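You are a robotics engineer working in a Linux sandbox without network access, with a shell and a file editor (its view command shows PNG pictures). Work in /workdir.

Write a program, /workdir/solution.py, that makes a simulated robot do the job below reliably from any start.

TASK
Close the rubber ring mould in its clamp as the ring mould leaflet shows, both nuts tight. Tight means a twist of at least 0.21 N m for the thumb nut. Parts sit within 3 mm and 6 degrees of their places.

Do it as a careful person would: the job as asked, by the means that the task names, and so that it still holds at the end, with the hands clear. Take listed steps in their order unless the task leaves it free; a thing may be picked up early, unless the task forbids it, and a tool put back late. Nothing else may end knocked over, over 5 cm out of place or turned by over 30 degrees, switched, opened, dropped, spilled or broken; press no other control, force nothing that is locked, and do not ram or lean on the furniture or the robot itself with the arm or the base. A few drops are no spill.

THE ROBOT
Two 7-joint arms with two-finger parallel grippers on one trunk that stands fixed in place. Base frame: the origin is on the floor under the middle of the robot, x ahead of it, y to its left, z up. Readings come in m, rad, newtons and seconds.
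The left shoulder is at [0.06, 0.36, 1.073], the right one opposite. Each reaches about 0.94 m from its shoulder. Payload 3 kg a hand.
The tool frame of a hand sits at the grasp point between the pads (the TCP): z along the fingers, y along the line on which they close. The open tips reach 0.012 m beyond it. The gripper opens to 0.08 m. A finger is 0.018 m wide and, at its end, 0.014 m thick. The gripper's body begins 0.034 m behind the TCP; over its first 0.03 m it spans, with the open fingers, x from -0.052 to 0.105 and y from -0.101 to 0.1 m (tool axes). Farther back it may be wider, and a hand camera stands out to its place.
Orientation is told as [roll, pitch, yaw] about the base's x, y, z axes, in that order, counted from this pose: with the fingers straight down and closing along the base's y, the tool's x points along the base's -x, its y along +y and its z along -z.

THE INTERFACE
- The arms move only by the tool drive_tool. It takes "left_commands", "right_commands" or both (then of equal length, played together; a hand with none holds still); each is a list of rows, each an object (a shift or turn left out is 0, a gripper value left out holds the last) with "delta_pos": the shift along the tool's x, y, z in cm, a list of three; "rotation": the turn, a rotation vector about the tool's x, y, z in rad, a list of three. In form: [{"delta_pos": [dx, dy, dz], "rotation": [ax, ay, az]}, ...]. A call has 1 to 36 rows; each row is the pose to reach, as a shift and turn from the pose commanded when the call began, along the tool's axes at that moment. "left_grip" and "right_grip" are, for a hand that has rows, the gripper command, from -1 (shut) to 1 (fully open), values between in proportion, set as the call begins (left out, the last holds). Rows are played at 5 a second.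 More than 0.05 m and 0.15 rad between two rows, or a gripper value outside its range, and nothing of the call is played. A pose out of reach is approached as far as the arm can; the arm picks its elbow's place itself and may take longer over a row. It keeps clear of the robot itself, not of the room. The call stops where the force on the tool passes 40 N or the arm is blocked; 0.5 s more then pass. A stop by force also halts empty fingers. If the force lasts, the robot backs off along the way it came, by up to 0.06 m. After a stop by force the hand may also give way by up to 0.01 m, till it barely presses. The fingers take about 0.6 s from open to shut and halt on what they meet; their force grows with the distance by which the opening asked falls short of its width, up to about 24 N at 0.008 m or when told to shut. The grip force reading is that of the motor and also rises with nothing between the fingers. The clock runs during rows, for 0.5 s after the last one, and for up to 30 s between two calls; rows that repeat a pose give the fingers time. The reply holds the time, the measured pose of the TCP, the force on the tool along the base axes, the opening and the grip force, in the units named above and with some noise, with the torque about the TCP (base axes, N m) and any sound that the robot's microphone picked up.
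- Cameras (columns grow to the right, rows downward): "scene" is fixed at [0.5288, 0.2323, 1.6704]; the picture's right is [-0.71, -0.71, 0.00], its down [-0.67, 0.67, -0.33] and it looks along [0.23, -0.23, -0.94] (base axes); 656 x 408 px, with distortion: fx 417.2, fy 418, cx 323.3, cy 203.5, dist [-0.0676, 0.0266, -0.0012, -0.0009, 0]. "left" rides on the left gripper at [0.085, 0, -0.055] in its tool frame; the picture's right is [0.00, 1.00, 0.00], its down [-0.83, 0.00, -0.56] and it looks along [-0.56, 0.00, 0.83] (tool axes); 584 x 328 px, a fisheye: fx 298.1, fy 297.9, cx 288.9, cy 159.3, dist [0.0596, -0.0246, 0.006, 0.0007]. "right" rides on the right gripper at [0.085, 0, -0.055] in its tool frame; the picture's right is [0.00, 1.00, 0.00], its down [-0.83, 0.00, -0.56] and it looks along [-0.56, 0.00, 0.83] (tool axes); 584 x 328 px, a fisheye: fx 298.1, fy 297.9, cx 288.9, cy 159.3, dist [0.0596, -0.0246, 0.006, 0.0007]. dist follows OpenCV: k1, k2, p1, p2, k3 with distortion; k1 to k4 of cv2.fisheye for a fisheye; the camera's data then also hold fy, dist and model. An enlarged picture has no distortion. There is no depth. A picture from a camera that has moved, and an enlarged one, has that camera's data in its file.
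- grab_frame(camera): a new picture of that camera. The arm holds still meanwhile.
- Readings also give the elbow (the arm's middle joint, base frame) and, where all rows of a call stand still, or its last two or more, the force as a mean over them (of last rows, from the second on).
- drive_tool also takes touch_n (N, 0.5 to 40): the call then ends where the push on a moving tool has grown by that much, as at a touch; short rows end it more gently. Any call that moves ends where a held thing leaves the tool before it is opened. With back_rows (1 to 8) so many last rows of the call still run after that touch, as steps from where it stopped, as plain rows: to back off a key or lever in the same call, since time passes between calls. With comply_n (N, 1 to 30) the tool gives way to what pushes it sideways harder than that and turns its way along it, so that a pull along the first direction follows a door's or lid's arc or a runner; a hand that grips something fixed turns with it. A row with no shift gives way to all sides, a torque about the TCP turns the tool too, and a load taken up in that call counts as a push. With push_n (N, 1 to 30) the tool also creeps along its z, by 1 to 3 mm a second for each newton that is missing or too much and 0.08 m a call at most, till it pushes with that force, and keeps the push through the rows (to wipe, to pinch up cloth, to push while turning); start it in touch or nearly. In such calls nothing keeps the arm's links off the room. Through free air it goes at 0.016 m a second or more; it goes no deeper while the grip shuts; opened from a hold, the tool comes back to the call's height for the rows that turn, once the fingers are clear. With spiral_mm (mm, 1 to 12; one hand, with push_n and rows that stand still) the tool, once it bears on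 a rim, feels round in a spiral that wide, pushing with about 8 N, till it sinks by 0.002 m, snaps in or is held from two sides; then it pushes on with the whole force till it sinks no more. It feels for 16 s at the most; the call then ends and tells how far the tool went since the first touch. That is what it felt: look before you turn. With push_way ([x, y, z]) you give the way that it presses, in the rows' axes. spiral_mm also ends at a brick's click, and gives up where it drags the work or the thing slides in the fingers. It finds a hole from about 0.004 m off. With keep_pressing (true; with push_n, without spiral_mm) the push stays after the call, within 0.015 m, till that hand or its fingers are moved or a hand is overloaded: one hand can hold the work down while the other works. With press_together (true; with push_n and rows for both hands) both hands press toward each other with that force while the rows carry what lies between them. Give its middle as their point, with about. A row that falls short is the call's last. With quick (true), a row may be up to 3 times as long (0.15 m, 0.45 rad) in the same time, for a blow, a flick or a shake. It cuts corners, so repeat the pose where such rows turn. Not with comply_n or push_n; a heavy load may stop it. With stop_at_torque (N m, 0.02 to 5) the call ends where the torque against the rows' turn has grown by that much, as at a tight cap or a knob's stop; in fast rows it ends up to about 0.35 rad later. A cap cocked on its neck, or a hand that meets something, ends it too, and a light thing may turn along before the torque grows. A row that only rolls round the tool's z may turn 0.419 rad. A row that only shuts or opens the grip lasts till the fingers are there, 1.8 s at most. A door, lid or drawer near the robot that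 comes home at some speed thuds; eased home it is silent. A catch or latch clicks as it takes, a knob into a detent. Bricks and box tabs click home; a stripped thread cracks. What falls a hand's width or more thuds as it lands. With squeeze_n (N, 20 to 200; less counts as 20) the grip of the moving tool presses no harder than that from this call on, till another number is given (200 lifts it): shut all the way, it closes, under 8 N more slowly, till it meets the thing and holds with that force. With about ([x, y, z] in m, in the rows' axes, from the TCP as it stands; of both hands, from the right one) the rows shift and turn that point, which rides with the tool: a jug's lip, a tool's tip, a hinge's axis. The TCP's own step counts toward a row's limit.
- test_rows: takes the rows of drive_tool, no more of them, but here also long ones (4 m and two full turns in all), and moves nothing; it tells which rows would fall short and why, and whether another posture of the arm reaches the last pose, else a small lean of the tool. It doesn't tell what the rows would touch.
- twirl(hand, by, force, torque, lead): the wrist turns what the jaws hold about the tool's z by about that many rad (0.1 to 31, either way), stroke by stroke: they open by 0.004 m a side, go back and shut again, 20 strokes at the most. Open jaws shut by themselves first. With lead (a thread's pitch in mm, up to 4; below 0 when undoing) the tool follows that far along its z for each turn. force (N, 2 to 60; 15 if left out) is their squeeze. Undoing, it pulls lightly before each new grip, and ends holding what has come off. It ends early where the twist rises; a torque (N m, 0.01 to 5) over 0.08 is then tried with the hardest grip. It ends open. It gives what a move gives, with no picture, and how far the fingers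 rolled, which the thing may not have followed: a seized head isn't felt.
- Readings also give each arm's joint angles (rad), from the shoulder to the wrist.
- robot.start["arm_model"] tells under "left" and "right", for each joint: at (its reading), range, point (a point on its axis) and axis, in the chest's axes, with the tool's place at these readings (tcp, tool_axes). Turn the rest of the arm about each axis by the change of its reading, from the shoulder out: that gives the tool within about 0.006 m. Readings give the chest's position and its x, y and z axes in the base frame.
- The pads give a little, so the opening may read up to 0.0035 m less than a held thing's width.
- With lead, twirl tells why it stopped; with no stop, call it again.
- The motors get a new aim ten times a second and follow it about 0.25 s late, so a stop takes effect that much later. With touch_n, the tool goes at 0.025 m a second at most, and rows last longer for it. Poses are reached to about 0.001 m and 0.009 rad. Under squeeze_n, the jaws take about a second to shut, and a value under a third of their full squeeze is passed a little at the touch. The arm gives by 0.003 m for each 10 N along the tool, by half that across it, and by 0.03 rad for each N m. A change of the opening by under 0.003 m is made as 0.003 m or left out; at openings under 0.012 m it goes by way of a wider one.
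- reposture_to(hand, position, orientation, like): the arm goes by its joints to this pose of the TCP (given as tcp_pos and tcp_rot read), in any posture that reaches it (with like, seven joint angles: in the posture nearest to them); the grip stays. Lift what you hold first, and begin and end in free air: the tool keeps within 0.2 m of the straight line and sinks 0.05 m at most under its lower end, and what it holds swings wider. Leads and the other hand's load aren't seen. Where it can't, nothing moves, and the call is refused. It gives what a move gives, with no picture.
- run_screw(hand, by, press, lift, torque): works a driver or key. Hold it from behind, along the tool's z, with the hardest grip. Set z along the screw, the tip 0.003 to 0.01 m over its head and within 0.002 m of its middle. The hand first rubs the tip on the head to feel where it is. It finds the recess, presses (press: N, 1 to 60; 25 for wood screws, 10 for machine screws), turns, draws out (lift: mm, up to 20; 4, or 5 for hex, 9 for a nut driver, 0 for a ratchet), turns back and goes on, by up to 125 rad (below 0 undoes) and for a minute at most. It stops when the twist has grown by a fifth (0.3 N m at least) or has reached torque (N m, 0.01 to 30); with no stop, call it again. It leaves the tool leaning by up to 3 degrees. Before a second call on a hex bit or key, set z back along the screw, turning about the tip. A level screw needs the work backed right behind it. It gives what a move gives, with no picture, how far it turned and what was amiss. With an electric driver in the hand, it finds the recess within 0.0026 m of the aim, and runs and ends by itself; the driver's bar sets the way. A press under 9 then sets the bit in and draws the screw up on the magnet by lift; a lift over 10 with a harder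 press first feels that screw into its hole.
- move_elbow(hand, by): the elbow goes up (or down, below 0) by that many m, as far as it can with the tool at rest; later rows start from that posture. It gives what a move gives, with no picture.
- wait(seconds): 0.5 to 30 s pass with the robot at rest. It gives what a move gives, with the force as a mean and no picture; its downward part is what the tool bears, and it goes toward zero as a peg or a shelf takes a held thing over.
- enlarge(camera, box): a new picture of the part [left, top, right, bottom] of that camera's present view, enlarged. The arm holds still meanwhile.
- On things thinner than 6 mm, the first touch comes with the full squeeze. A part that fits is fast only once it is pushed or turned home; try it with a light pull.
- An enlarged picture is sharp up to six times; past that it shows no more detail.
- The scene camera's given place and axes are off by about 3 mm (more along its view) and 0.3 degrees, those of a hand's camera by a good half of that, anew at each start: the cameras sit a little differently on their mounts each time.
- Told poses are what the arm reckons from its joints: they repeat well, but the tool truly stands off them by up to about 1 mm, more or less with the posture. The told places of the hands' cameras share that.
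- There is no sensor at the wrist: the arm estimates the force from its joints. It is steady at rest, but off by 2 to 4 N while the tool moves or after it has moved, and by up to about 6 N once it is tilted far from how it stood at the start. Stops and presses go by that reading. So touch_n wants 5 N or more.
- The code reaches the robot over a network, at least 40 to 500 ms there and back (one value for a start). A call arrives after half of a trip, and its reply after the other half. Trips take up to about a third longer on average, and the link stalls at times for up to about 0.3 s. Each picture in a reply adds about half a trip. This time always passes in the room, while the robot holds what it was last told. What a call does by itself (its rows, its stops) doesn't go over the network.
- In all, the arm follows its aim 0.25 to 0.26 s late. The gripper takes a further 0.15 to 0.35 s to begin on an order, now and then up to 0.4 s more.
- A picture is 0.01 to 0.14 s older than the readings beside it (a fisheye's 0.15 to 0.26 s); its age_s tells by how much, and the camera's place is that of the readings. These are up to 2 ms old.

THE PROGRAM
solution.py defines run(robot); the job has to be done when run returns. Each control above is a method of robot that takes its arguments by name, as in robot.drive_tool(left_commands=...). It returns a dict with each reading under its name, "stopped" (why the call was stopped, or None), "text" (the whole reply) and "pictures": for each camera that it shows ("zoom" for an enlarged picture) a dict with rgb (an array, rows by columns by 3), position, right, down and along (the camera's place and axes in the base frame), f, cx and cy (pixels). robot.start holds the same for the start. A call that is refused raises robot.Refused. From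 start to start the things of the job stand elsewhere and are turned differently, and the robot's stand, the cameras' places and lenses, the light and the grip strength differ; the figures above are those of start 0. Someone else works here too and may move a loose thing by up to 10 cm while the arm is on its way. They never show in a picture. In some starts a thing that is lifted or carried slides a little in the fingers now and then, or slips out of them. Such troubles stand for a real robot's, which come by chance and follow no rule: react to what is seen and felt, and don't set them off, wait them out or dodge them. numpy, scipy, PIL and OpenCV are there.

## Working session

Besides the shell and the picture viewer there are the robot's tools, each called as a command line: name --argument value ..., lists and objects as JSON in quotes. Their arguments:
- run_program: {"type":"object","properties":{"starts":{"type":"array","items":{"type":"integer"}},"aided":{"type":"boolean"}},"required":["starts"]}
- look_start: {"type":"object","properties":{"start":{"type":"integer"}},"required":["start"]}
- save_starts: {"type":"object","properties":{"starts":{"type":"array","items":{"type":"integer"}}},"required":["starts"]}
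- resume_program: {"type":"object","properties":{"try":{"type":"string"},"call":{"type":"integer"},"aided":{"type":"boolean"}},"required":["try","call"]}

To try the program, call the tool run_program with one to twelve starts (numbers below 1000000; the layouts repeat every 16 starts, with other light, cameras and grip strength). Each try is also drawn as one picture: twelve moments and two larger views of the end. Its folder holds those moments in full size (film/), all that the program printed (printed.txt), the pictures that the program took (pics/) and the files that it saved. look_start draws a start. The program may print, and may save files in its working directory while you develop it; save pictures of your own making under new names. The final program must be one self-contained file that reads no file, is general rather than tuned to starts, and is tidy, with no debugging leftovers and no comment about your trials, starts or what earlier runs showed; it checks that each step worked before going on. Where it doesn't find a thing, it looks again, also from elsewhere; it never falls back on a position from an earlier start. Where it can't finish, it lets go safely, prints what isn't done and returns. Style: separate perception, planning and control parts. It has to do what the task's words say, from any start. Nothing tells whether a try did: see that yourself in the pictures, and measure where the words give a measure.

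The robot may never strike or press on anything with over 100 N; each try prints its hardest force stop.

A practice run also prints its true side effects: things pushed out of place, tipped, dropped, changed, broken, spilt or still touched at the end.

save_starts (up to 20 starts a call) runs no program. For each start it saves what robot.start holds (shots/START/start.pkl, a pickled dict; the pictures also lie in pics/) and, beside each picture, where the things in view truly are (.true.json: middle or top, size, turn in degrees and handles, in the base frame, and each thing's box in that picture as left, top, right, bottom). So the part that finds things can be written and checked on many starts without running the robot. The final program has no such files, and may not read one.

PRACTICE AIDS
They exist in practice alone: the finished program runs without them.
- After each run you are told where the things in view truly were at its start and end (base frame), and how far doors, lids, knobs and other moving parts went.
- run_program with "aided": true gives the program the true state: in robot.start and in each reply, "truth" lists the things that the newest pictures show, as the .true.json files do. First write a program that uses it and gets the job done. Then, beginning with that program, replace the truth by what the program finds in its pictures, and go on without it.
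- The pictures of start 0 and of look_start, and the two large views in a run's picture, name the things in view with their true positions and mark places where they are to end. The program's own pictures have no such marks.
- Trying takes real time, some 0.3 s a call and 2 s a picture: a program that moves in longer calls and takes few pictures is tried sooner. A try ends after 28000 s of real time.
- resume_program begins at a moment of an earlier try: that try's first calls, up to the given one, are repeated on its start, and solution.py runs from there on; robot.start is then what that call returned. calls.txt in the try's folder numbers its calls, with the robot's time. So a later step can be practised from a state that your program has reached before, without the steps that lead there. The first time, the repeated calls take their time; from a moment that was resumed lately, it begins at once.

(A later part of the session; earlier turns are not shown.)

```bash
cd /workdir && cat src/47_plan.py
```

```text
FINGER_GAP = 4 * MM
HOVER = 45 * MM
TIP_HEIGHTS = {CLAMP: 13.5 * MM, YELLOW: 6 * MM, PINK: 2.5 * MM, PLATE: 2 * MM, STOUT: 10 * MM, SLIM: 10 * MM,
               NUT: 4 * MM, BUSH: 21 * MM}
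GRIP_OFFSETS = {CLAMP: (9 * MM,), YELLOW: (0.0, 6 * MM, -6 * MM), PINK: (0.0, 6 * MM, -6 * MM), PLATE: (0.0, 6 * MM, -6 * MM)}
TILTS = (0.0, -0.2, 0.2, -0.35, 0.35, -0.5, -0.65)
TIPPING_TILTS = ((-0.87, 0.51), (0.51, -0.87))
RIGHT_ANGLE_TILTS = ((0.51, 0.51 - np.pi / 2),)
STEADY_TILTS = tuple(zip(TILTS, TILTS))
DRAG_HEIGHTS = (2 * MM, BASE_TOP + 2 * MM, RIB_TOP + 2 * MM)


@lru_cache
def hand_skin(opening):
    """Points on the hand in the tool's frame; all but the fingers are drawn a little too large."""
    fingers = [solid.skin(5 * MM) for solid in hand_solids(opening) if all(solid is not part for part in HAND_BODY)]
    return np.concatenate(fingers + [solid.grown(3 * MM).skin(9 * MM) for solid in HAND_BODY + [HAND_CAMERA]])


class Terrain:
    """The height of all that stands on the table, widened by a tight, a fair and a wide margin."""

    def __init__(self, scene, without=()):
        heights = np.zeros(Grid.SHAPE, np.float32)
        skins = [transform(pose, solid.skin(1.0)) for solids, pose in scene.bodies(without) for solid in solids]
        for skin in sorted(skins, key=lambda points: points[:, 2].max()):
            Grid.paint(heights, skin, float(skin[:, 2].max() - scene.table))
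        self.heights, self.table = np.maximum(heights, scene.clutter), scene.table
        self.room = Grid.depth_inside((self.heights == 0) & scene.bare)
        sunk = np.where(self.heights > 0, self.heights, np.float32(-3 * MM))
        self.levels = [cv2.dilate(sunk, cv2.getStructuringElement(cv2.MORPH_ELLIPSE, (size, size))) for size in (3, 7, 13)]

    def clearances(self, points):
        cells = Grid.cells(points)
        return np.array([(points[:, 2] - level[cells]).min() for level in self.levels]) - self.table

    def engulfs(self, points):
        return bool((points[..., 2] < self.table + self.heights[Grid.cells(points)]).any())

    def room_around(self, shape, pose):
        """How wide a strip of bare table would lie around the part at this pose."""
        return float(self.room[Grid.cells(transform(pose, shape.footprint))].min())


def pose_cost(reach, terrain, tool, skin):
    """Low for an upright pose well within reach and clear of everything, infinite for one that cannot be taken."""
    slack, roll_slack, lean = reach.slack(tool), reach.roll_slack(tool), np.pi - lean_of(tool)
    if slack < 0 or roll_slack < 0 or (lean > 0.7 and reach.bend(tool) < 0.45):
        return np.inf
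    touching = terrain.clearances(transform(tool, skin)) < 0.5 * MM
    if touching[0]:
        return np.inf
    strain = 10 * max(0.0, 0.05 - slack) + 200 * max(0.0, 0.012 - slack) + 0.5 * max(0.0, 1 - roll_slack)
    return 1.5 * touching[1] + 0.5 * touching[2] + strain + lean


def route(reach, terrain, start, roll, goal, skin, step):
    """Poses that rise as far as needed, cross over all things, and come down on the goal."""
    for level in np.arange(min(start[2, 3], goal[2, 3]), terrain.table + 0.36, 10 * MM):
        first, last = (raised(pose, max(0.0, level - pose[2, 3])) for pose in (start, goal))
        if all(terrain.clearances(transform(pose, skin))[2] > 10 * MM for pose in [first] + reach.path(first, roll, last, 12 * MM, 0.1)):
            corners = [start, first, last, goal]
            return [pose for a, b in zip(corners, corners[1:]) if not np.allclose(a, b) for pose in reach.path(a, roll, b, step)]
    return reach.path(start, roll, goal, step)


def sweep(start, end):
    """Flat poses, in small steps, along which a thing slides from start to end."""
    shift, turn = end[:3, 3] - start[:3, 3], wrapped(yaw_of(end) - yaw_of(start))
    count = int(max(np.linalg.norm(shift) / (4 * MM), abs(turn) / 0.05)) + 1
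    return [shifted(start, share * shift) @ flat_pose(yaw=share * turn) for share in np.linspace(0, 1, count + 1)[1:]]


@dataclass
class Place:
    """Where a part is to go: a pose on a host, or on the table. It may first catch as high as entry above it.

    It may be let go as high as loose_fit, to settle by its weight, or as high as push_fit, to be pressed in from above.
    """

    offset: np.ndarray
    host: Thing = None
    entry: float = 0.0
    loose_fit: float = 0.0
    push_fit: float = 0.0

    @property
    def pose(self):
        return self.offset if self.host is None else self.host.pose @ self.offset


@dataclass
class Move:
    """One pick and place, or a slide along the table; grip is the tool's pose in the part's frame."""

    side: str
    thing: Thing
    grip: np.ndarray
    place: Place
    cost: float
    slides: bool = False

    @property
    def shape(self):
        return as_gripped(self.thing.shape, self.grip)

    @property
    def tools(self):
        return [self.thing.pose @ self.grip, self.place.pose @ self.grip]


@dataclass
class Drag:
    """The fingertips are set down behind a thing, at the tool pose start, and draw it along the table by shift."""

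    side: str
    thing: Thing
    start: np.ndarray
    opening: float
    shift: np.ndarray
    cost: float

    @property
    def tools(self):
        return [self.start]


@dataclass
class Turn:
    """A part's turn in the job as foreseen: its place, what will stand around then, and the move that does it."""

    thing: Thing
    place: Place
    terrain: Terrain
    move: Move


def assembly_steps(scene):
    """The parts and their places, in the leaflet's order."""
    sunk = HALF_HEIGHT - BORE_DEPTH
    return [(scene.yellow, Place(flat_pose(z=BASE_TOP), scene.clamp, RIB_TOP - BASE_TOP)),
            (scene.stout, Place(flat_pose(*STOUT_BORE, sunk), scene.yellow, BORE_DEPTH)),
            (scene.slim, Place(flat_pose(*SLIM_BORE, sunk), scene.yellow, BORE_DEPTH)),
            (scene.pink, Place(flat_pose(z=HALF_HEIGHT), scene.yellow, STOUT.height - BORE_DEPTH)),
            (scene.plate, Place(flat_pose(z=PLATE_TOP - PLATE_HEIGHT), scene.clamp, STUD_TOP - PLATE_TOP + PLATE_HEIGHT, loose_fit=20 * MM)),
            *[(nut, Place(flat_pose(*stud, THREAD_START), scene.clamp, STUD_TOP - THREAD_START)) for nut, stud in zip(scene.nuts, STUDS)],
            (scene.bush, Place(flat_pose(*SPRUE, HALF_HEIGHT + PLATE_HEIGHT - STEM_LENGTH), scene.pink, STEM_LENGTH, push_fit=9 * MM))]


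def tool_height(tips, tilt):
    """How high the TCP is when the lowest corner of the tilted fingers is at the height tips."""
    return tips + FINGER_TIP * np.cos(tilt) + 9.5 * MM * abs(np.sin(tilt))


def grip_pose(shape, yaw, tilt=0.0, offset=0.0):
    return flat_pose(yaw=yaw) @ make_pose((-offset, 0, tool_height(TIP_HEIGHTS[shape], tilt)), tool_axes(0.0, tilt))


def pressing_pose(axes, point):
    """The tool pose with these axes at which the lowest part of the shut fingertips lies on the point."""
    lowest = np.array([9 * MM * np.clip(-10 * axes[2, 0], -1, 1), 0.0, FINGER_TIP])
    return make_pose(point - axes @ lowest, axes)


def as_gripped(shape, grip):
    """The shape with the width that it has between the fingers: a toppled part may be taken by its ends."""
    span = np.ptp(corners_of((shape.solids, inverse(grip)))[:, 1])
    return replace(shape, width=span, soft=False) if span > shape.width + 2 * MM and shape is not CLAMP else shape


def opening_for(shape):
    return min(shape.width + 2 * FINGER_GAP, FULL_OPENING)


def grip_yaws(shape):
    if shape.is_round:
        return ALL_YAWS
    return ALL_YAWS[1::2] if shape is NUT else (0.0, np.pi)


def righting_tilts(thing):
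    """The tool's tilts before and after it tips a toppled part; onto a narrow foot it has to be a full quarter turn."""
    onto_narrow_foot = thing.shape is BUSH if thing.lies else thing.shape.soft
    return RIGHT_ANGLE_TILTS if onto_narrow_foot else TIPPING_TILTS


def holds_on(thing, tipping):
    """Where the fingers may take a part however it lies: (cost, heading, point of its underside).

    To be tipped it is taken near the end that is to come up; only to be carried, also farther in or by both its ends.
    """
    shape, axis = thing.shape, thing.pose[:3, 2]
    middle, lying = thing.middle, thing.lies
    upward, depth = (unit(UP - axis[2] * axis), shape.width / 2) if lying else (np.sign(axis[2]) * axis, shape.height / 2)
    if not lying and shape.period < np.pi:
        turns, insets = grip_yaws(shape), (4.5 * MM,)
    elif tipping:
        turns, insets = (0.0,) if lying and not shape.reversible else (0.0, np.pi), (4.5 * MM,)
    else:
        turns, insets = np.arange(4) * np.pi / 2, (shape.width / 2, 12 * MM, 4.5 * MM)
    for turn, inset in itertools.product(turns, insets):
        heading = thing.heading + turn
        ahead = unit(np.cross(rotation(UP * heading)[:, 1], upward))
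        outward = ((corners_of((shape.solids, thing.pose)) - middle) @ ahead).max() - inset
        yield 60 * abs(inset - insets[0]), heading, middle + outward * ahead - depth * upward


def dragging_tools(skin):
    """Ways to set the fingers down behind a part that is to go against the x of its skin's frame: (cost, tool, opening).

    They stand apart, side by side, or, less steadily, shut and turned any way.
    """
    rear = skin[skin[:, 0] > skin[:, 0].max() - 5 * MM]
    spread = round(float(np.clip(np.ptp(skin[:, 1]) - 21 * MM, 0.0, 0.06)), 3)
    stances = [(0.0, yaw, spread, 0.0) for yaw in (0.0, np.pi)]
    stances += [(1.5 + 2 * abs(np.sin(2 * yaw)) + 200 * abs(aside), yaw, 0.0, aside)
                for yaw in ALL_YAWS[::2] for aside in {0.0, spread / 4, -spread / 4}]
    for (awkward, yaw, opening, aside), tilt, tips in itertools.product(stances, (*TILTS, 0.5), DRAG_HEIGHTS):
        axes = tool_axes(yaw, tilt)
        tool = make_pose((0, aside, tool_height(tips, tilt)) - FINGER_TIP * axes[:, 2] * (1, 1, 0), axes)
        hand = transform(tool, hand_skin(opening))
        front = hand[hand[:, 2] < rear[:, 2].max() + 2 * MM, 0].min(initial=0.0)
        if front > -25 * MM and tips + 4 * MM < rear[np.abs(rear[:, 1] - aside) < opening / 2 + 7 * MM, 2].max(initial=0.0):
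            yield awkward + 2 * abs(tilt) + 20 * tips, flat_pose(rear[:, 0].max() + FINGER_GAP - front) @ tool, opening


def cheapest(moves, among=None):
    """The cheapest of the first so many moves that are possible, or None."""
    possible = (move for move in moves if np.isfinite(move.cost))
    return min(itertools.islice(possible, among), key=lambda move: move.cost, default=None)


class Planner:
    """Chooses hands, grips, free spots and viewpoints."""

    def __init__(self, scene, reaches):
        self.scene, self.reaches = scene, reaches
        self.failures = []

    def note_failure(self, side, tools):
        """Remember tool poses at which something went wrong, so that other ways are preferred."""
        self.failures += [(side, tool) for tool in tools]

    def cost(self, side, terrain, tool, opening):
        failed = sum(other == side and is_near(tool, pose, 5 * MM, 0.15) for other, pose in self.failures)
        return pose_cost(self.reaches[side], terrain, tool, hand_skin(opening)) + 0.6 * failed

    def handiest(self, tools, terrain, opening, aim):
        """The hand and the tool pose that cost least, earlier poses being preferred."""
        options = [(self.cost(side, terrain, tool, opening) + 0.005 * rank, side, rank) for rank, tool in enumerate(tools) for side in self.reaches]
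        cost, side, rank = min(options, default=(np.inf, None, None))
        if not np.isfinite(cost):
            raise Trouble(f"{aim} is out of reach")
        return side, tools[rank]

    def grip_costs(self, side, terrain, shape, pose, yaws, tilt, offset):
        costs = {yaw: self.cost(side, terrain, pose @ grip_pose(shape, yaw, tilt, offset), opening_for(shape)) for yaw in yaws}
        return {yaw: cost for yaw, cost in costs.items() if np.isfinite(cost)}

    def move_to(self, thing, place, terrain):
        """The best single pick and place that takes the thing there, or None."""
        shape = thing.shape
        any_turn = shape.period < np.pi
        tilts = TILTS[:1] if shape is NUT and place.host else TILTS
        best = None
        for tilt, offset, side in itertools.product(tilts, GRIP_OFFSETS.get(shape, (0.0,)), self.reaches):
            base = (6 if any_turn else 12) * abs(tilt) + 50 * abs(offset)
            if best and base >= best.cost:
                continue
            picks = self.grip_costs(side, terrain, shape, thing.pose, grip_yaws(shape), tilt, offset)
            puts = picks and self.grip_costs(side, terrain, shape, place.pose, ALL_YAWS if any_turn else (0.0, np.pi), tilt, offset)
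            for (pick_yaw, pick_cost), (put_yaw, put_cost) in itertools.product(picks.items(), puts.items()):
                if any_turn or abs(wrapped(put_yaw - pick_yaw, shape.period)) < 0.01:
                    turn = abs(wrapped(yaw_of(place.pose) + put_yaw - yaw_of(thing.pose) - pick_yaw))
                    cost = base + pick_cost + put_cost + 0.1 * turn
                    if best is None or cost < best.cost:
                        turned = replace(place, offset=place.offset @ flat_pose(yaw=put_yaw - pick_yaw))
                        best = Move(side, thing, grip_pose(shape, pick_yaw, tilt, offset), turned, cost)
        return best

    def foresee(self):
        """Play the rest of the job through; returns each remaining part's turn."""
        turns = []
        with self.scene.supposing():
            for thing, place in assembly_steps(self.scene):
                if thing not in self.scene.mounted:
                    terrain = Terrain(self.scene, [thing])
                    fixed = replace(place, host=Thing(place.host.shape, place.host.pose))
                    turns.append(Turn(thing, fixed, terrain, self.move_to(thing, place, terrain) if thing.stands else None))
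                    thing.pose = place.pose
                    self.scene.mounted.append(thing)
        return turns

    def onward_cost(self, turn, pose):
        """How hard it is to go on with the part from this pose: to its place or, if it has toppled, a quarter turn up."""
        thing = Thing(turn.thing.shape, pose)
        if thing.stands:
            thing.pose = flat_pose(*pose[:2, 3], self.scene.table, yaw_of(pose))
            return move.cost if (move := self.move_to(thing, turn.place, turn.terrain)) else np.inf
        return grips[0][0] if (grips := self.free_grips(thing, turn.terrain, righting_tilts(thing))) else np.inf

    def pick_cost(self, thing, terrain):
        """How hard it is to pick the part up at all."""
        if thing.stands:
            return move.cost if (move := self.move_to(thing, Place(thing.pose), terrain)) else np.inf
        return grips[0][0] if (grips := self.free_grips(thing, terrain, STEADY_TILTS)) else np.inf

    def free_spots(self, thing, terrain, turns, wanted):
        """Wanted poses on bare table, the nearest and roomiest first and no two alike, with their costs."""
        spots = []
        for shift in itertools.product(np.arange(-0.3, 0.301, 0.015), repeat=2):
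            position = np.append(thing.position[:2] + shift, self.scene.table)
            if terrain.room[Grid.cells(position)] > thing.shape.width / 2 + 12 * MM:
                for turn in turns:
                    pose = flat_pose(*position, yaw_of(thing.pose) + turn)
                    room = terrain.room_around(thing.shape, pose)
                    if room > 12 * MM:
                        spots.append((15 * np.hypot(*shift) + 0.5 * abs(turn) + 50 * max(0.0, 0.03 - room), turn, pose))
        given = []
        for cost, turn, pose in sorted(spots, key=lambda spot: spot[0]):
            if all(turn != other or np.linalg.norm(pose[:3, 3] - near) > 0.025 for other, near in given) and wanted(pose):
                given.append((turn, pose[:3, 3]))
                yield cost, pose

    def best_spot_move(self, thing, turns, wanted, cost_after):
        """The best of the first few moves of the thing to a free spot that let the job go on, or None."""
        terrain = Terrain(self.scene, self.scene.carried_with(thing))
        moves = []
        if self.move_to(thing, Place(thing.pose), terrain):
            for cost, pose in itertools.islice(self.free_spots(thing, terrain, turns, wanted), 300):
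                move = self.move_to(thing, Place(pose), terrain)
                if move and np.isfinite(total := cost + move.cost + cost_after(move)):
                    moves.append(replace(move, cost=total))
                if len(moves) == 14:
                    break
        return cheapest(moves)

    def upright_slacks(self, position):
        tool = make_pose(position + UP * 16 * MM, FINGERS_DOWN)
        return np.array([reach.slack(tool) for reach in self.reaches.values()])

    def move_aside(self, turn, wanted=lambda position: True):
        """A move to a free spot from which the part can go straight to its place in its turn, or None."""
        def suits(pose):
            return wanted(pose[:3, 3]) and (self.upright_slacks(pose[:3, 3])[able] > 0.02).any()

        able = self.upright_slacks(turn.place.pose[:3, 3]) > 0
        turns = (0.0,) if turn.thing.shape.period < np.pi else np.arange(-3, 5) * np.pi / 4
        return self.best_spot_move(turn.thing, turns, suits, lambda move: self.onward_cost(turn, move.place.pose))

    def drag_ends(self, turn, terrain, solid_ground, flat, way):
        """Shifts along the way that leave the part, lying flat, where it can be gripped, each with the cost of going on."""
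        shape = turn.thing.shape
        core = transform(turn.thing.pose, shape.padded(-3.5 * MM)[0].skin(4 * MM))
        shoved = False
        for shift in np.outer(np.arange(10, 200, 10) * MM, way):
            if solid_ground.engulfs(core + 1.1 * shift):
                return
            shoved |= terrain.engulfs(core + shift)
            if (room := terrain.room_around(shape, end := shifted(flat, shift))) > 6 * MM:
                onward = min(self.onward_cost(turn, end), 4 + self.pick_cost(Thing(shape, end), terrain))
                yield onward + 20 * np.linalg.norm(shift) + 50 * max(0.0, 0.02 - room) + 8 * shoved, shift

    def drags_by(self, thing, terrain, frame, onward, shift):
        """Drags of the thing by a shift against the frame's x, the handiest first."""
        skin = transform(inverse(frame) @ thing.pose, np.concatenate([solid.skin(4 * MM) for solid in thing.shape.solids]))
        stages = np.linspace(0, 1.1, int(np.linalg.norm(shift) / (8 * MM)) + 2)[:, None] * shift
        for (awkward, tool, opening), side in itertools.product(sorted(dragging_tools(skin), key=lambda way: way[0]), self.reaches):
            costs = list(itertools.takewhile(np.isfinite, (self.cost(side, terrain, shifted(frame @ tool, stage), opening) for stage in stages)))
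            if len(costs) == len(stages):
                yield Drag(side, thing, frame @ tool, opening, shift, onward + awkward + max(costs))

    def drag_clear(self, turn):
        """A drag that brings a part out to where it can be gripped, and off whatever it leans on; or None.

        Small parts may be shoved along if there is no other way.
        """
        thing, drags = turn.thing, []
        small = [part for part in self.scene.loose if part.shape.width <= NUT.width]
        terrain, solid_ground = Terrain(self.scene, [thing]), Terrain(self.scene, [thing, *small])
        flat = flat_pose(*thing.middle[:2], self.scene.table, thing.heading)
        for frame in (flat @ flat_pose(yaw=yaw) for yaw in ALL_YAWS[::3 if thing in small else 6]):
            ends = [end for end in self.drag_ends(turn, terrain, solid_ground, flat, -frame[:3, 0]) if np.isfinite(end[0])]
            for onward, shift in ends[:1] + sorted(ends[1:], key=lambda end: end[0])[:1]:
                drags += itertools.islice(self.drags_by(thing, terrain, frame, onward, shift), 20)
        return cheapest(drags)

    def free_grips(self, thing, terrain, tilts):
        """Grips on a part however it lies, with the first of two tilts; the best first: (cost, side, grip, later tilt)."""
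        top, grips = corners_of((thing.shape.solids, thing.pose))[:, 2].max(), []
        for (awkward, heading, spot), (tilt, later), turn in itertools.product(holds_on(thing, tilts is not STEADY_TILTS), tilts, (0.0, np.pi)):
            height = max(max(spot[2], self.scene.table) + tool_height(2 * MM, tilt), top - 20 * MM)
            tool = make_pose((*spot[:2], height), tool_axes(heading + turn, tilt))
            gripped = as_gripped(thing.shape, grip := inverse(thing.pose) @ tool)
            if (tilt == later or (tilt > later) == (turn > 0)) and gripped.width < FULL_OPENING - FINGER_GAP:
                grips += [(awkward + self.cost(side, terrain, tool, opening_for(gripped)), side, grip, later) for side in self.reaches]
        return sorted((grip for grip in grips if np.isfinite(grip[0])), key=lambda grip: grip[0])

    def free_moves(self, thing, terrain, tilts):
        """Moves of a part, however it lies, to roomy spots, with the tool going from the first of two tilts to the second."""
        grips = self.free_grips(thing, terrain, tilts)[:3]
        spots = self.free_spots(thing, terrain, (0.0,), lambda pose: terrain.room_around(thing.shape, pose) > 25 * MM
                                and self.upright_slacks(pose[:3, 3]).max() > 0.05) if grips else ()
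        for (spot_cost, spot), (grip_cost, side, grip, tilt) in itertools.product(itertools.islice(spots, 40), grips):
            opening, load = opening_for(as_gripped(thing.shape, grip)), corners_of((thing.shape.solids, inverse(grip)))
            crowding = 25 * max(0.0, 0.17 - np.linalg.norm(spot[:2, 3] - self.scene.clamp.position[:2]))
            for yaw in ALL_YAWS:
                tool = make_pose(spot[:3, 3], tool_axes(yaw, tilt))
                tool = raised(tool, max(self.scene.table - transform(tool, load)[:, 2].min(), tool_height(1.5 * MM, tilt)))
                if terrain.room[Grid.cells(transform(tool, load))].min() > 10 * MM:
                    cost = 0.3 * spot_cost + grip_cost + crowding + self.cost(side, terrain, tool, opening)
                    yield Move(side, thing, grip, Place(tool @ inverse(grip)), cost)

    def carry_clear(self, turn):
        """A move by any grip that brings a part out to where the job can go on with it, or None."""
        moves = (replace(move, cost=move.cost + self.onward_cost(turn, move.place.pose))
                 for move in self.free_moves(turn.thing, turn.terrain, STEADY_TILTS) if np.isfinite(move.cost))
        return cheapest(moves, among=60)

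    def neighbour_aside(self, thing, turns):
        """A move that takes the nearest loose part away from the thing, or None."""
        near = [turn for turn in turns if turn.thing.stands and thing.gap_to(turn.thing.position) < 0.05]
        moves = (self.move_aside(turn, lambda position: thing.gap_to(position) > 0.1)
                 for turn in sorted(near, key=lambda turn: thing.gap_to(turn.thing.position)))
        return next(filter(None, moves), None)

    def rescues(self, turn, later_turns):
        """Ways, the best first, to go on with a part that has toppled or is hemmed in; None for each that is not open."""
        thing = turn.thing
        if thing.shape is not PLATE:
            yield None if thing.stands else cheapest(self.free_moves(thing, turn.terrain, righting_tilts(thing)))
            yield self.carry_clear(turn)
        yield self.neighbour_aside(thing, later_turns)
        yield self.drag_clear(turn)
        yield self.clamp_out_of_way(thing)

    def stands_in_another(self, thing):
        return any(other.pose is not None and other.shape.width > thing.shape.width and other.gap_to(thing.position) < 0
                   for other in self.scene.loose)

    def studs_workable(self, pose, margin):
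        """Whether an upright tool reaches both studs and can turn right round on them."""
        sweep = np.concatenate([transform(grip_pose(NUT, yaw), hand_skin(0.04))[::3] for yaw in ALL_YAWS])
        seats = [transform(pose, (*stud, PLATE_TOP)) for stud in STUDS]
        return (all(self.upright_slacks(seat).max() > margin for seat in seats)
                and all((sweep[:, 2] + PLATE_TOP - self.scene.clutter[Grid.cells(sweep + seat)]).min() > 3 * margin for seat in seats))

    def nut_grip(self, nut, favoured):
        """The hand and its upright pose for turning a nut on its stud."""
        terrain, pose = Terrain(self.scene, [nut]), flat_pose(*nut.position, yaw_of(nut.pose))
        inward = heading_of(self.scene.clamp.position - nut.position) - yaw_of(pose)
        options = [(cost + 0.3 * (side != favoured) + 0.2 * abs(wrapped(yaw - inward)), side, yaw) for side in self.reaches
                   for yaw, cost in self.grip_costs(side, terrain, NUT, pose, grip_yaws(NUT), 0.0, 0.0).items()]
        if not options:
            raise Trouble("a nut is out of reach")
        _, side, yaw = min(options)
        return side, pose @ grip_pose(NUT, yaw)

    def plate_push(self):
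        """A hand, and its pose with the shut fingertips where the wedged plate's higher half is to come down."""
        plate, terrain = self.scene.plate, Terrain(self.scene, [self.scene.plate])
        spot = transform(self.scene.plate_seat, (np.copysign(25 * MM, plate.pose[2, 0]), 0.0, PLATE_HEIGHT))
        tools = [pressing_pose(tool_axes(yaw, tilt), spot) for tilt in TILTS[:3] for yaw in ALL_YAWS]
        return self.handiest(tools, terrain, 0.0, "the wedged plate")

    def job_cost(self, clamp_move):
        with self.scene.supposing():
            self.scene.move_stack(clamp_move.place.pose)
            return sum(min(turn.move.cost, 8.0) if turn.move else 8.0 for turn in self.foresee())

    def best_clamp_move(self, cost_after):
        """The clamp is heavy for the fingers: it is slid if there is a free way, with little turning, and only otherwise lifted."""
        clamp, terrain = self.scene.clamp, Terrain(self.scene, self.scene.stack)

        def has_free_way(end):
            return all(terrain.room_around(CLAMP, pose) > 3 * MM for pose in sweep(clamp.pose, end)[2:])

        def sliding_cost(move):
            tools = (pose @ move.grip for pose in sweep(clamp.pose, move.place.pose))
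            free = has_free_way(move.place.pose) and all(np.isfinite(self.cost(move.side, terrain, tool, CLAMP.width)) for tool in tools)
            return cost_after(move) + 8 * abs(wrapped(yaw_of(move.place.pose) - yaw_of(clamp.pose))) if free else np.inf

        for margin in (16 * MM, 10 * MM):
            slides = [self.best_spot_move(clamp, {turn, -turn}, lambda pose: self.studs_workable(pose, margin) and has_free_way(pose), sliding_cost)
                      for turn in (0.0, 0.45, 0.9, 1.35)]
            if any(slides):
                return replace(min(filter(None, slides), key=lambda move: move.cost), slides=True)
        return self.best_spot_move(clamp, np.arange(-3, 4) * 0.45, lambda pose: self.studs_workable(pose, 13 * MM), cost_after)

    def clamp_out_of_way(self, thing):
        """A move of the clamp that lets a hand get at a part beside it, or None."""
        def cost_after(move):
            with self.scene.supposing():
                self.scene.move_stack(move.place.pose)
                return 2 * self.pick_cost(thing, Terrain(self.scene, [thing]))

        now, without = (self.pick_cost(thing, Terrain(self.scene, [thing, *absent])) for absent in ((), self.scene.stack))
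        hemmed_in = np.isinf(now) and np.isfinite(without) and self.scene.clamp.gap_to(thing.position) > 0
        return self.best_clamp_move(cost_after) if hemmed_in else None

    def clamp_move(self):
        """A move of the clamp to where its nuts can be turned; None if it stands so already."""
        if self.studs_workable(self.scene.clamp.pose, 7 * MM):
            return None
        move = self.best_clamp_move(self.job_cost)
        if move is None and not self.studs_workable(self.scene.clamp.pose, 0.0):
            raise Trouble("there is no spot at which the clamp's nuts can be turned")
        return move

    def next_move(self):
        """What to do next: make room for a part that could not be taken in its turn, or else mount the next one."""
        turns = self.foresee()
        for turn in turns:
            if turn.thing.stands and (turn.move is None or self.stands_in_another(turn.thing)):
                move = self.move_aside(turn) or (self.drag_clear(turn) if turn.thing.shape is PLATE else None)
                if move:
                    return move
        thing = turns[0].thing
        if thing.pose is None:
            raise Trouble(f"the {thing.name} was not found")
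        move = turns[0].move or next(filter(None, self.rescues(turns[0], turns[1:])), None)
        if move is None:
            raise Trouble(f"the {thing.name} cannot be brought to its place")
        return move

    def bare_spot(self):
        """A hand, and its pose with the fingertips on bare table near the clamp."""
        terrain = Terrain(self.scene)
        spots = [Grid.place(cell) for cell in 10 * np.argwhere(terrain.room[::10, ::10] > 30 * MM)]
        spots = sorted(spots, key=lambda spot: np.linalg.norm(spot - self.scene.clamp.position[:2]))[:150]
        tools = [flat_pose(*spot, self.scene.table + FINGER_TIP) @ make_pose(axes=FINGERS_DOWN) for spot in spots]
        return self.handiest(tools, terrain, 0.02, "the bare table")
```

```bash
cd /workdir && cat src/00_head.py src/20_shapes.py src/30_fit.py src/48_views.py
```

```text
"""Close the rubber ring mould in its clamp, in the order of the leaflet.

The file has five parts: geometry, the shapes of the things, perception, planning and control.
Lengths are in metres, poses are 4 x 4 matrices, and a part's origin is the middle of its underside.
"""
import copy
import itertools
from contextlib import contextmanager, suppress
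from dataclasses import dataclass, field, replace
from functools import cached_property, lru_cache

import cv2
import numpy as np
from scipy import ndimage
from scipy.spatial.transform import Rotation

MM = 0.001


class Trouble(Exception):
    """A step did not work out."""


# ======================================================================================
# The shapes of the parts and of the hand
# ======================================================================================

@dataclass(eq=False)
class Shape:
    """A part: its solids and the edges that a picture shows of it.

    It looks the same after a turn by period, is gripped across width, and has the given outline
    from the height of its waist up to its top. Riders are other shapes, with their poses, that move with it.
    Rests are the poses in which it lies on the table when it has toppled. A reversible part is the same
    upside down; another may show the further edges of its underside then.
    """

    name: str
    colour: str
    height: float
    solids: list
    edges: np.ndarray
    round_sides: list = field(default_factory=list)
    period: float = 2 * np.pi
    width: float = 0.0
    outline: np.ndarray = None
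    waist: float = 0.0
    riders: tuple = ()
    soft: bool = False
    rests: tuple = ()
    reversible: bool = False
    underside: tuple = ()

    @property
    def is_round(self):
        return self.period == 0

    @cached_property
    def footprint(self):
        return np.unique(self.solids[0].skin(10 * MM) * (1, 1, 0), axis=0)

    def gap_under(self, pose, seat):
        """How high the highest point of the underside is above the seat."""
        return transform(pose, self.footprint)[:, 2].max() - seat[2, 3]

    def padded(self, margin):
        return [solid.grown(margin) for solid in self.solids]

    def squeezed_to(self, opening):
        """The shape as it is between the fingers: a rubber block gets narrower."""
        if not self.soft:
            return self
        scale = np.array([1, opening / self.width, 1])
        return replace(self, edges=self.edges * np.tile(scale, 2), solids=[Box(box.low * scale, box.high * scale) for box in self.solids])


def block(length, width, bottom, top, x=0.0, y=0.0):
    return Box((x - length / 2, y - width / 2, bottom), (x + length / 2, y + width / 2, top))


BASE_TOP, RIB_TOP, STUD_TOP = 12 * MM, 17 * MM, 72 * MM
HALF_HEIGHT, BORE_DEPTH, PLATE_HEIGHT, STEM_LENGTH = 16 * MM, 8 * MM, 8 * MM, 20 * MM
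STUDS = [(56 * MM, 0.0), (-56 * MM, 0.0)]
STOUT_BORE, SLIM_BORE, SPRUE = (16 * MM, 0.0), (-17 * MM, 0.0), (0.0, -17 * MM)
PLATE_TOP = BASE_TOP + 2 * HALF_HEIGHT + PLATE_HEIGHT
THREAD_PITCH, THREAD_START = 1.25 * MM, PLATE_TOP + 7.3 * MM


def clamp_shape():
    ribs = [block(48 * MM, 5 * MM, BASE_TOP, RIB_TOP, y=side * 28.5 * MM) for side in (1, -1)]
    ribs += [block(5 * MM, 24 * MM, BASE_TOP, RIB_TOP, x=side * 39.5 * MM) for side in (1, -1)]
    studs = [Cylinder(3.95 * MM, BASE_TOP, STUD_TOP - 1 * MM, centre) for centre in STUDS]
    edges = [polygon(rectangle(149.4 * MM, 89.4 * MM), BASE_TOP - 0.6 * MM)]
    edges += [circle(3 * MM, STUD_TOP, centre, 14) for centre in STUDS]
    return Shape("clamp", "steel", BASE_TOP, [block(149.6 * MM, 89.6 * MM, 0, BASE_TOP - 0.5 * MM)] + ribs + studs,
                 np.concatenate(edges), [Cylinder(3.95 * MM, 22 * MM, STUD_TOP - 2 * MM, centre) for centre in STUDS],
                 period=np.pi, width=62 * MM, outline=rectangle(150 * MM, 90 * MM), waist=BASE_TOP)


def half_shape(name, colour, bevel, circles_above, circles_below):
    def circles(sizes, z):
        return [circle(radius * MM, z, centre, int(4 * radius + 8)) for radius, centre in sizes]

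    corners = rectangle(72 * MM, 50 * MM)
    edges = [polygon(rectangle(72 * MM - bevel, 50 * MM - bevel), HALF_HEIGHT - bevel / 3), polygon(corners, bevel)]
    edges += [line((*corner, 0), (*corner, HALF_HEIGHT)) for corner in corners * (1 - bevel / 0.08)] + circles(circles_above, HALF_HEIGHT)
    return Shape(name, colour, HALF_HEIGHT, [block(72 * MM, 50 * MM, 0, HALF_HEIGHT)], np.concatenate(edges),
                 width=50 * MM, outline=corners, waist=3 * MM, soft=True, underside=tuple(circles(circles_below, 0.0)))


def plate_shape():
    edges = [polygon(rectangle(140 * MM, 52 * MM), PLATE_HEIGHT)]
    edges += [circle(4.6 * MM, PLATE_HEIGHT, centre, 28) for centre in STUDS]
    edges += [circle(3.8 * MM, PLATE_HEIGHT, (0.0, side * SPRUE[1]), 24) for side in (1, -1)]
    return Shape("pressure plate", "steel", PLATE_HEIGHT, [block(140 * MM, 52 * MM, 0, PLATE_HEIGHT)], np.concatenate(edges),
                 period=np.pi, width=52 * MM, outline=rectangle(140 * MM, 52 * MM), waist=PLATE_HEIGHT, reversible=True)


def turned_over(quarters, middle, lift):
    """The pose of a round part turned over about the point so high on its axis, which then lies at lift."""
    return make_pose(UP * lift, rotation([0, quarters * np.pi / 2, 0])) @ flat_pose(z=-middle)


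def core_shape(name, radius):
    height, chamfer = 23 * MM, 1.35 * MM
    body, ends = Cylinder(radius, chamfer, height - chamfer), Cylinder(radius - 1.18 * MM, 0, height)
    edges = [circle(solid.radius, z) for solid in (body, ends) for z in (solid.top, solid.bottom)]
    return Shape(name, "gold", height, [body, ends], np.concatenate(edges), [body], period=0, width=2 * radius,
                 outline=circle(radius, 0)[:, :2], waist=10 * MM, rests=(turned_over(1, height / 2, radius),), reversible=True)


def bush_shape():
    height = 34 * MM
    head, stem = Cylinder(8 * MM, STEM_LENGTH, height), Cylinder(2.8 * MM, 0, STEM_LENGTH)
    edges = [circle(8 * MM, height), circle(6.14 * MM, height), circle(8 * MM, STEM_LENGTH), circle(2.8 * MM, 0, count=16)]
    return Shape("sprue bush", "gold", height, [head, stem], np.concatenate(edges), [head, stem], period=0, width=16 * MM,
                 outline=circle(8 * MM, 0)[:, :2], waist=24 * MM,
                 rests=(turned_over(1, 27 * MM, 8 * MM), turned_over(2, 27 * MM, 7 * MM)))


def nut_shape():
    height, collar = 15 * MM, 5 * MM
    corners = circle(15 * MM, 0, count=12)[:, :2]
    edges = [polygon(corners, height), polygon(corners, collar), circle(4.22 * MM, height, count=28)]
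    return Shape("thumb nut", "black", height, [Cylinder(14.6 * MM, collar, height), Cylinder(10 * MM, 0, collar)],
                 np.concatenate(edges), period=np.pi / 6, width=29 * MM, outline=corners, waist=collar + 2 * MM,
                 underside=(circle(10 * MM, 0), circle(4.22 * MM, 0, count=28)))


CLAMP, PLATE, BUSH, NUT = clamp_shape(), plate_shape(), bush_shape(), nut_shape()
RING_GROOVES, PINK_HOLES = [(12.8, STOUT_BORE), (10.54, SLIM_BORE)], [(10.04, STOUT_BORE), (7.76, SLIM_BORE), (3.18, SPRUE)]
YELLOW = half_shape("yellow mould half", "gold", 0.3 * MM, RING_GROOVES, [])
PINK = half_shape("pink mould half", "pink", 0.0, PINK_HOLES, PINK_HOLES)
STOUT, SLIM = core_shape("stout core", 9.75 * MM), core_shape("slim core", 7.45 * MM)

FINGER_TIP = 12 * MM
FULL_OPENING = 80 * MM
HAND_BODY = [Box((-22 * MM, -101 * MM, -112 * MM), (22 * MM, 101 * MM, -34 * MM)),
             Box((-53 * MM, -18 * MM, -82 * MM), (-22 * MM, 18 * MM, -44 * MM)),
             Cylinder(46 * MM, -220 * MM, -100 * MM)]
HAND_CAMERA = Box((74 * MM, -14 * MM, -84 * MM), (109 * MM, 14 * MM, -48 * MM))


def hand_solids(opening):
    """The fingers and the hand's body in the tool's frame."""
    half = opening / 2
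    fingers = []
    for side in (1, -1):
        fingers.append(block(19 * MM, 15 * MM, -9 * MM, FINGER_TIP, y=side * (half + 7 * MM)))
        fingers.append(block(21 * MM, 17 * MM, -21 * MM, -9 * MM, y=side * (half + 13.5 * MM)))
        fingers.append(block(21 * MM, 17 * MM, -34 * MM, -21 * MM, y=side * (half + 18 * MM)))
    return fingers + HAND_BODY


# ======================================================================================
# Perception
# ======================================================================================

class Grid:
    """A map of the table from above: rows run along x, columns along y."""

    CELL, LOW, SHAPE = 2 * MM, np.array([0.2, -0.7]), (520, 700)

    @classmethod
    def cells(cls, points):
        cells = np.clip(np.rint((points[..., :2] - cls.LOW) / cls.CELL), 0, np.subtract(cls.SHAPE, 1)).astype(int)
        return cells[..., 0], cells[..., 1]

    @classmethod
    def place(cls, cell):
        return cls.LOW + np.asarray(cell) * cls.CELL

    @classmethod
    def paint(cls, image, points, value):
        """Fill the convex hull of the points."""
        corners = np.rint(16 * (points[:, :2] - cls.LOW)[:, ::-1] / cls.CELL).astype(np.int32)
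        return cv2.fillConvexPoly(image, cv2.convexHull(corners), value, shift=4)

    @classmethod
    def depth_inside(cls, mask):
        return cv2.distanceTransform(mask.astype(np.uint8), cv2.DIST_L2, 5) * cls.CELL


class View:
    """An undistorted picture, the camera's pose, and the things that may stand in its way."""

    TABLE_TINT, GLARE = np.array([0.72, 1.0, 1.28]), 0.93

    def __init__(self, picture, camera, blockers=()):
        self.rgb = np.asarray(picture["rgb"], np.uint8)
        self.image = cv2.GaussianBlur(self.rgb.astype(np.float32), (0, 0), 0.8)
        self.focal = np.array([picture["f"], picture.get("fy", picture["f"])])
        self.centre = np.array([picture["cx"], picture["cy"]])
        self.camera, self.blockers = camera, list(blockers)

    @classmethod
    def imagined(cls, camera, blockers):
        """A blank view of about the field of a hand's camera, to tell what it would show."""
        return cls({"rgb": np.zeros((60, 110, 3)), "f": 50.0, "cx": 55.0, "cy": 30.0}, camera, blockers)

    @property
    def eye(self):
        return self.camera[:3, 3]

    def local(self, points):
        return (points - self.eye) @ self.camera[:3, :3]

    def project(self, points):
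        local = self.local(points)
        return self.centre + self.focal * local[..., :2] / np.maximum(local[..., 2:], 1e-3)

    def on_level(self, pixels, z):
        """Where the rays through the pixels meet a level plane."""
        slopes = (np.asarray(pixels) - self.centre) / self.focal
        rays = np.concatenate([slopes, np.ones_like(slopes[..., :1])], -1) @ self.camera[:3, :3].T
        return self.eye + rays * (z - self.eye[2]) / np.minimum(rays[..., 2:], -1e-3)

    def contains(self, pixels, border=4):
        return ((pixels > border) & (pixels < np.array(self.rgb.shape[1::-1]) - 1 - border)).all(-1)

    def sample(self, pixels, image=None):
        image = self.image if image is None else image
        flat = np.asarray(pixels, np.float32).reshape(-1, 2)
        padded = np.resize(flat, (int(np.ceil(len(flat) / 512)) or 1, 512, 2))
        values = cv2.remap(image, padded[..., 0], padded[..., 1], cv2.INTER_LINEAR, borderMode=cv2.BORDER_REPLICATE)
        return values.reshape(-1, *image.shape[2:])[:len(flat)].reshape(*np.shape(pixels)[:-1], *image.shape[2:])

    def hidden(self, points, things, margin):
        hidden = np.zeros(len(points), bool)
        for solids, pose in things:
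            back = inverse(pose)
            eye, local = transform(back, self.eye), transform(back, points)
            for solid in solids:
                hidden |= solid.hides(eye, local, margin)
        return hidden

    def clear_of(self, points, others):
        """Which points are in the picture, with neither the hand nor another thing before them."""
        return self.contains(self.project(points)) & ~self.hidden(points, list(others) + self.blockers, 0.8 * MM)

    def shadow_of(self, things, margin):
        """The pixels that the things cover."""
        mask = np.zeros(self.rgb.shape[:2], np.uint8)
        for solids, pose in things:
            for solid in solids:
                points = transform(pose, solid.grown(margin).skin(30 * MM))
                if self.local(points)[:, 2].min() > 0.02:
                    cv2.fillConvexPoly(mask, cv2.convexHull(self.project(points).round().astype(np.int32)), 1)
        return mask > 0

    @cached_property
    def unblocked(self):
        return ~self.shadow_of(self.blockers, 2 * MM)

    @cached_property
    def colours(self):
        """A mask for each colour that matters, with the camera's colour cast taken out by the table's blue."""
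        def analysed(image):
            hue, saturation, value = np.moveaxis(cv2.cvtColor(image / 255, cv2.COLOR_RGB2HSV), -1, 0)
            return hue, saturation, value, (hue > 190) & (hue < 240) & (saturation > 0.22)

        _, saturation, _, blue = analysed(self.image)
        plain = blue & (saturation > 0.3)
        tint = np.median(self.image[plain], 0) if plain.mean() > 0.1 else self.TABLE_TINT
        gains = np.clip(self.TABLE_TINT * tint.mean() / tint, 0.85, 1.18).astype(np.float32)
        hue, saturation, value, blue = analysed(self.image * gains)
        light = np.median(value[blue]) if blue.mean() > 0.02 else 0.45
        return {"table": blue,
                "pink": ((hue > 315) | (hue < 10)) & (saturation > 0.17) & (saturation < 0.6),
                "gold": (hue > 12) & (hue < 80) & (saturation > np.where(value > self.GLARE, 0.1, 0.3)),
                "steel": (saturation < 0.22) & (value > 0.7 * light),
                "black": (saturation < 0.26) & (value < 0.9 * light)}

    def from_above(self, mask, z):
        """The mask laid onto the map's grid at height z, with NaN where the view shows nothing."""
        plane = np.array([[0, Grid.CELL, Grid.LOW[0] - self.eye[0]], [Grid.CELL, 0, Grid.LOW[1] - self.eye[1]],
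                          [0, 0, z - self.eye[2]]])
        lens = np.array([[self.focal[0], 0, self.centre[0]], [0, self.focal[1], self.centre[1]], [0, 0, 1]])
        return cv2.warpPerspective(np.where(self.unblocked, mask, np.nan).astype(np.float32),
                                   lens @ self.camera[:3, :3].T @ plane, Grid.SHAPE[::-1],
                                   flags=cv2.INTER_LINEAR | cv2.WARP_INVERSE_MAP, borderValue=np.nan)


def own_edges(view, shape, pose, others):
    eye = transform(inverse(pose), view.eye)
    edges = np.concatenate([shape.edges, *(shape.underside if eye[2] < 0 else ()), *[side.flanks(eye) for side in shape.round_sides]])
    points = transform(pose, edges[:, :3])
    facing = np.abs((unit(edges[:, :3] - eye) * edges[:, 3:]).sum(-1)) < 0.97
    return edges[facing & view.clear_of(points, others) & ~view.hidden(points, [(shape.solids, pose)], -0.25 * MM)]


def visible_edges(view, shape, pose, others):
    """The samples of the edges of the shape and its riders that the view shows, in the shape's own frame."""
    members = [(shape, np.eye(4)), *shape.riders]
    bodies = [(member.solids, pose @ offset) for member, offset in members]
    shown = []
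    for index, (member, offset) in enumerate(members):
        edges = own_edges(view, member, pose @ offset, [*others, *bodies[:index], *bodies[index + 1:]])
        shown.append(np.hstack([transform(offset, edges[:, :3]), edges[:, 3:] @ offset[:3, :3].T]))
    return np.concatenate(shown)


def share_shown(view, shape, pose, others):
    return len(visible_edges(view, shape, pose, others)) / len(shape.edges)


def projected_edges(view, edges, pose):
    """The edge samples as points, pixels and unit normals in the picture."""
    points = transform(pose, edges[:, :3])
    pixels = view.project(points)
    along = unit(view.project(points + 0.1 * MM * edges[:, 3:] @ pose[:3, :3].T) - pixels)
    return points, pixels, np.stack([-along[:, 1], along[:, 0]], -1)


def nearest_steps(view, pixels, normals, reach):
    """How far along each normal the colour steps most sharply, and how clear that step is (0 to 1)."""
    offsets = np.arange(-reach - 2, reach + 3)
    along = np.stack([normals[:, 1], -normals[:, 0]], -1)
    grid = (pixels[:, None, None] + offsets[None, :, None, None] * normals[:, None, None]
            + np.array([-2, 0, 2])[None, None, :, None] * along[:, None, None])
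    profile = view.sample(grid).mean(2)
    steps = np.linalg.norm(profile[:, 2:] - profile[:, :-2], axis=-1)
    contrast = steps[:, 1:-1] / (profile[:, 2:-2].mean(-1) + 40)
    peaks = (steps[:, 1:-1] >= steps[:, :-2]) & (steps[:, 1:-1] > steps[:, 2:])
    merit = peaks * np.minimum(contrast, 0.5) * np.exp(-0.7 * (offsets[2:-2] / reach) ** 2)
    rows, best = np.arange(len(pixels)), merit.argmax(1)
    before, peak, after = (steps[rows, best + k] for k in range(3))
    fraction = 0.5 * (before - after) / np.minimum(before - 2 * peak + after, -1e-6)
    clarity = peaks[rows, best] * np.clip((contrast[rows, best] - 0.035) / 0.1, 0, 1)
    return offsets[2:-2][best] + np.clip(fraction, -0.5, 0.5), clarity


def edge_equations(view, edges, pose, reach):
    """Pixel misfits of the edges, their weights, and their slopes for a step of the part and of the camera."""
    points, pixels, normals = projected_edges(view, edges, pose)
    local = view.local(points)
    reach = int(np.clip(reach * view.focal[0] / local[:, 2].mean(), 3, 30))
    misfits, clarity = nearest_steps(view, pixels, normals, reach)
    slope = normals * view.focal / local[:, 2:]
    slope = np.column_stack([slope, -(slope * local[:, :2]).sum(-1) / local[:, 2]])
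    world = slope @ view.camera[:3, :3].T
    by_part = np.hstack([world, np.cross(points - pose[:3, 3], world)])
    by_camera = -np.hstack([slope, np.cross(local, slope)])
    return misfits, clarity, by_part, by_camera, reach


def solve_robustly(slopes, misfits, clarity, scale, prior_weights, prior_misfits):
    """Least squares that discounts stray edges; all edges together count as a few dozen measurements."""
    step = np.zeros(slopes.shape[1])
    share = min(1.0, 60 / max(clarity.sum(), 1)) / 0.5 ** 2
    for width in (2 * scale, scale, scale):
        weights = share * clarity / (1 + ((misfits - slopes @ step) / width) ** 2) ** 2
        normal = (slopes * weights[:, None]).T @ slopes + prior_weights
        step = np.linalg.solve(normal, slopes.T @ (weights * misfits) + prior_weights @ prior_misfits)
    return step


def fit_pose(views, shape, pose, leeway, others=(), anchor=None, reach=2 * MM, axes=np.eye(3)):
    """Draw the shape's edges onto those in the views; leeway says how far the pose may leave the anchor.

    Leeway is three shifts and three turns along the given axes.
    Returns the pose and its support: the share of the visible edges that the pictures bear out.
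    """
    anchor = pose if anchor is None else anchor
    frame = np.kron(np.eye(2), axes)
    prior = frame @ np.diag(np.asarray(leeway) ** -2.0) @ frame.T
    support = 0.0
    for stage in (1, 1, 0.6, 0.6, 0.3, 0.3, 0.2):
        shown = [(view, visible_edges(view, shape, pose, others)) for view in views]
        equations = [edge_equations(view, edges, pose, stage * reach) for view, edges in shown if len(edges) > 8]
        if not equations:
            return pose, 0.0
        misfits, clarity, slopes = (np.concatenate([part[k] for part in equations]) for k in range(3))
        scale = max(1.2, 0.35 * max(part[4] for part in equations))
        step = solve_robustly(slopes, misfits, clarity, scale, prior, pose_difference(anchor, pose))
        support = float((np.minimum(2 * clarity, 1) * (np.abs(misfits - slopes @ step) < 1.3)).mean())
        pose = nudged(pose, step)
    return pose, support


def fit_mount(views, shape, pose, others):
    """The small shift and turn of the camera on its mount that makes all views of a part on the table agree.

    Returns it with the part's pose and the support that the views then give.
    """
    views, told, table = [copy.copy(view) for view in views], [view.camera for view in views], pose[2, 3]
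    pose = fit_pose(views, shape, pose, ON_TABLE, others, reach=6 * MM)[0]
    mount = np.zeros(6)
    leeway = np.array([0.02, 0.02, 0.5 * MM, 1e-3, 1e-3, 0.3] + [1.5 * MM] * 3 + [0.003] * 3)
    for reach in (3.5, 3.5, 2, 2, 1, 1, 0.7, 0.7):
        equations = [edge_equations(view, visible_edges(view, shape, pose, others), pose, reach * MM) for view in views]
        misfits, clarity, by_part, by_camera = (np.concatenate([part[k] for part in equations]) for k in range(4))
        slopes = np.hstack([by_part, by_camera])
        prior = np.concatenate([UP * (table - pose[2, 3]), swing_between(pose[:3, 2], UP), -mount])
        step = solve_robustly(slopes, misfits, clarity, 0.5 * equations[0][4], np.diag((0.25 * leeway) ** -2.0), prior)
        pose, mount = nudged(pose, step[:6]), mount + step[6:]
        for view, camera in zip(views, told):
            view.camera = camera @ nudged(np.eye(4), mount)
    return nudged(np.eye(4), mount), pose, np.median([fit_pose([view], shape, pose, ANY_HEIGHT, others)[1] for view in views])


class Viewpoints:
    """Tool poses from which one hand's camera sees what is needed."""

    SURVEY_ROUNDS = ([(0.52, 0.16, 0.0, -0.48), (0.76, 0.16, 0.0, -0.30)],
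                     [(0.86, 0.04, 0.0, -0.05), (0.60, 0.34, 0.0, -0.45), (0.60, -0.05, -0.5, -0.35)])

    def __init__(self, reach, camera_on_tool):
        self.reach, self.camera_on_tool = reach, camera_on_tool

    def aimed_at(self, target, distance, yaw, tilt=0.0):
        axes = tool_axes(yaw, tilt)
        return make_pose(target - axes @ transform(self.camera_on_tool, (0, 0, distance)), axes)

    def usable(self, tool, terrain, skin):
        return (self.reach.slack(tool) > 8 * MM and self.reach.roll_slack(tool) > 0
                and terrain.clearances(transform(tool, skin))[2] > 10 * MM)

    def survey(self, round_number, height):
        outward = np.sign(self.reach.shoulder[1])
        tools = [self.aimed_at(np.array([x, outward * y, height - 0.43]), 0.44, outward * yaw, tilt)
                 for x, y, yaw, tilt in self.SURVEY_ROUNDS[round_number]]
        return [tool for tool in tools if self.reach.allows(tool)]

    def all_round(self, target, distance, terrain):
        """Views of the target from all sides, in the order of the wrist's roll."""
        ahead = heading_of(target - self.reach.shoulder)
        rolls = np.linspace(self.reach.roll_range[0] + 0.55, self.reach.roll_range[1] - 0.55, 4)
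        tools = [self.aimed_at(target, distance, ahead + roll) for roll in rolls]
        tools.insert(2, self.aimed_at(target, distance + 0.05, ahead + rolls.mean(), -0.45))
        return [tool for tool in tools if self.usable(tool, terrain, hand_skin(FULL_OPENING))]

    def facing(self, target, normal, terrain):
        """A view down onto the target from the side of the normal, or from the arm's own side; None if there is none."""
        ahead = heading_of(target - self.reach.shoulder if normal is None else -normal)
        tools = (self.aimed_at(target, 0.21, ahead + turn, tilt) for turn in (0, 0.4, -0.4, 0.7, -0.7) for tilt in (0.1, -0.1))
        return next((tool for tool in tools if self.usable(tool, terrain, hand_skin(FULL_OPENING))), None)

    def of_stack(self, scene, over, terrain, skin, blockers):
        """Near the tool pose over, the one that shows most of the stack past the hand and what it holds."""
        def worth(tool):
            view = View.imagined(tool @ self.camera_on_tool, [(solids, tool @ pose) for solids, pose in blockers])
            shown = len(visible_edges(view, shape, scene.clamp.pose, ()))
            return np.log(shown + 1) - 3 * np.linalg.norm(tool[:3, 3] - over[:3, 3])

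        shape = scene.stack_shape()
        ahead, aside = (unit(over[:3, axis] * (1, 1, 0)) for axis in (0, 1))
        tools = [shifted(over, -back * ahead + side * aside + up * UP) for back in (0.0, 0.03, 0.06)
                 for side in (0.0, 0.06, -0.06, 0.11, -0.11) for up in (0.05, 0.08, 0.11)]
        return max((tool for tool in tools if self.usable(tool, terrain, skin)), key=worth, default=raised(over, 0.08))
```

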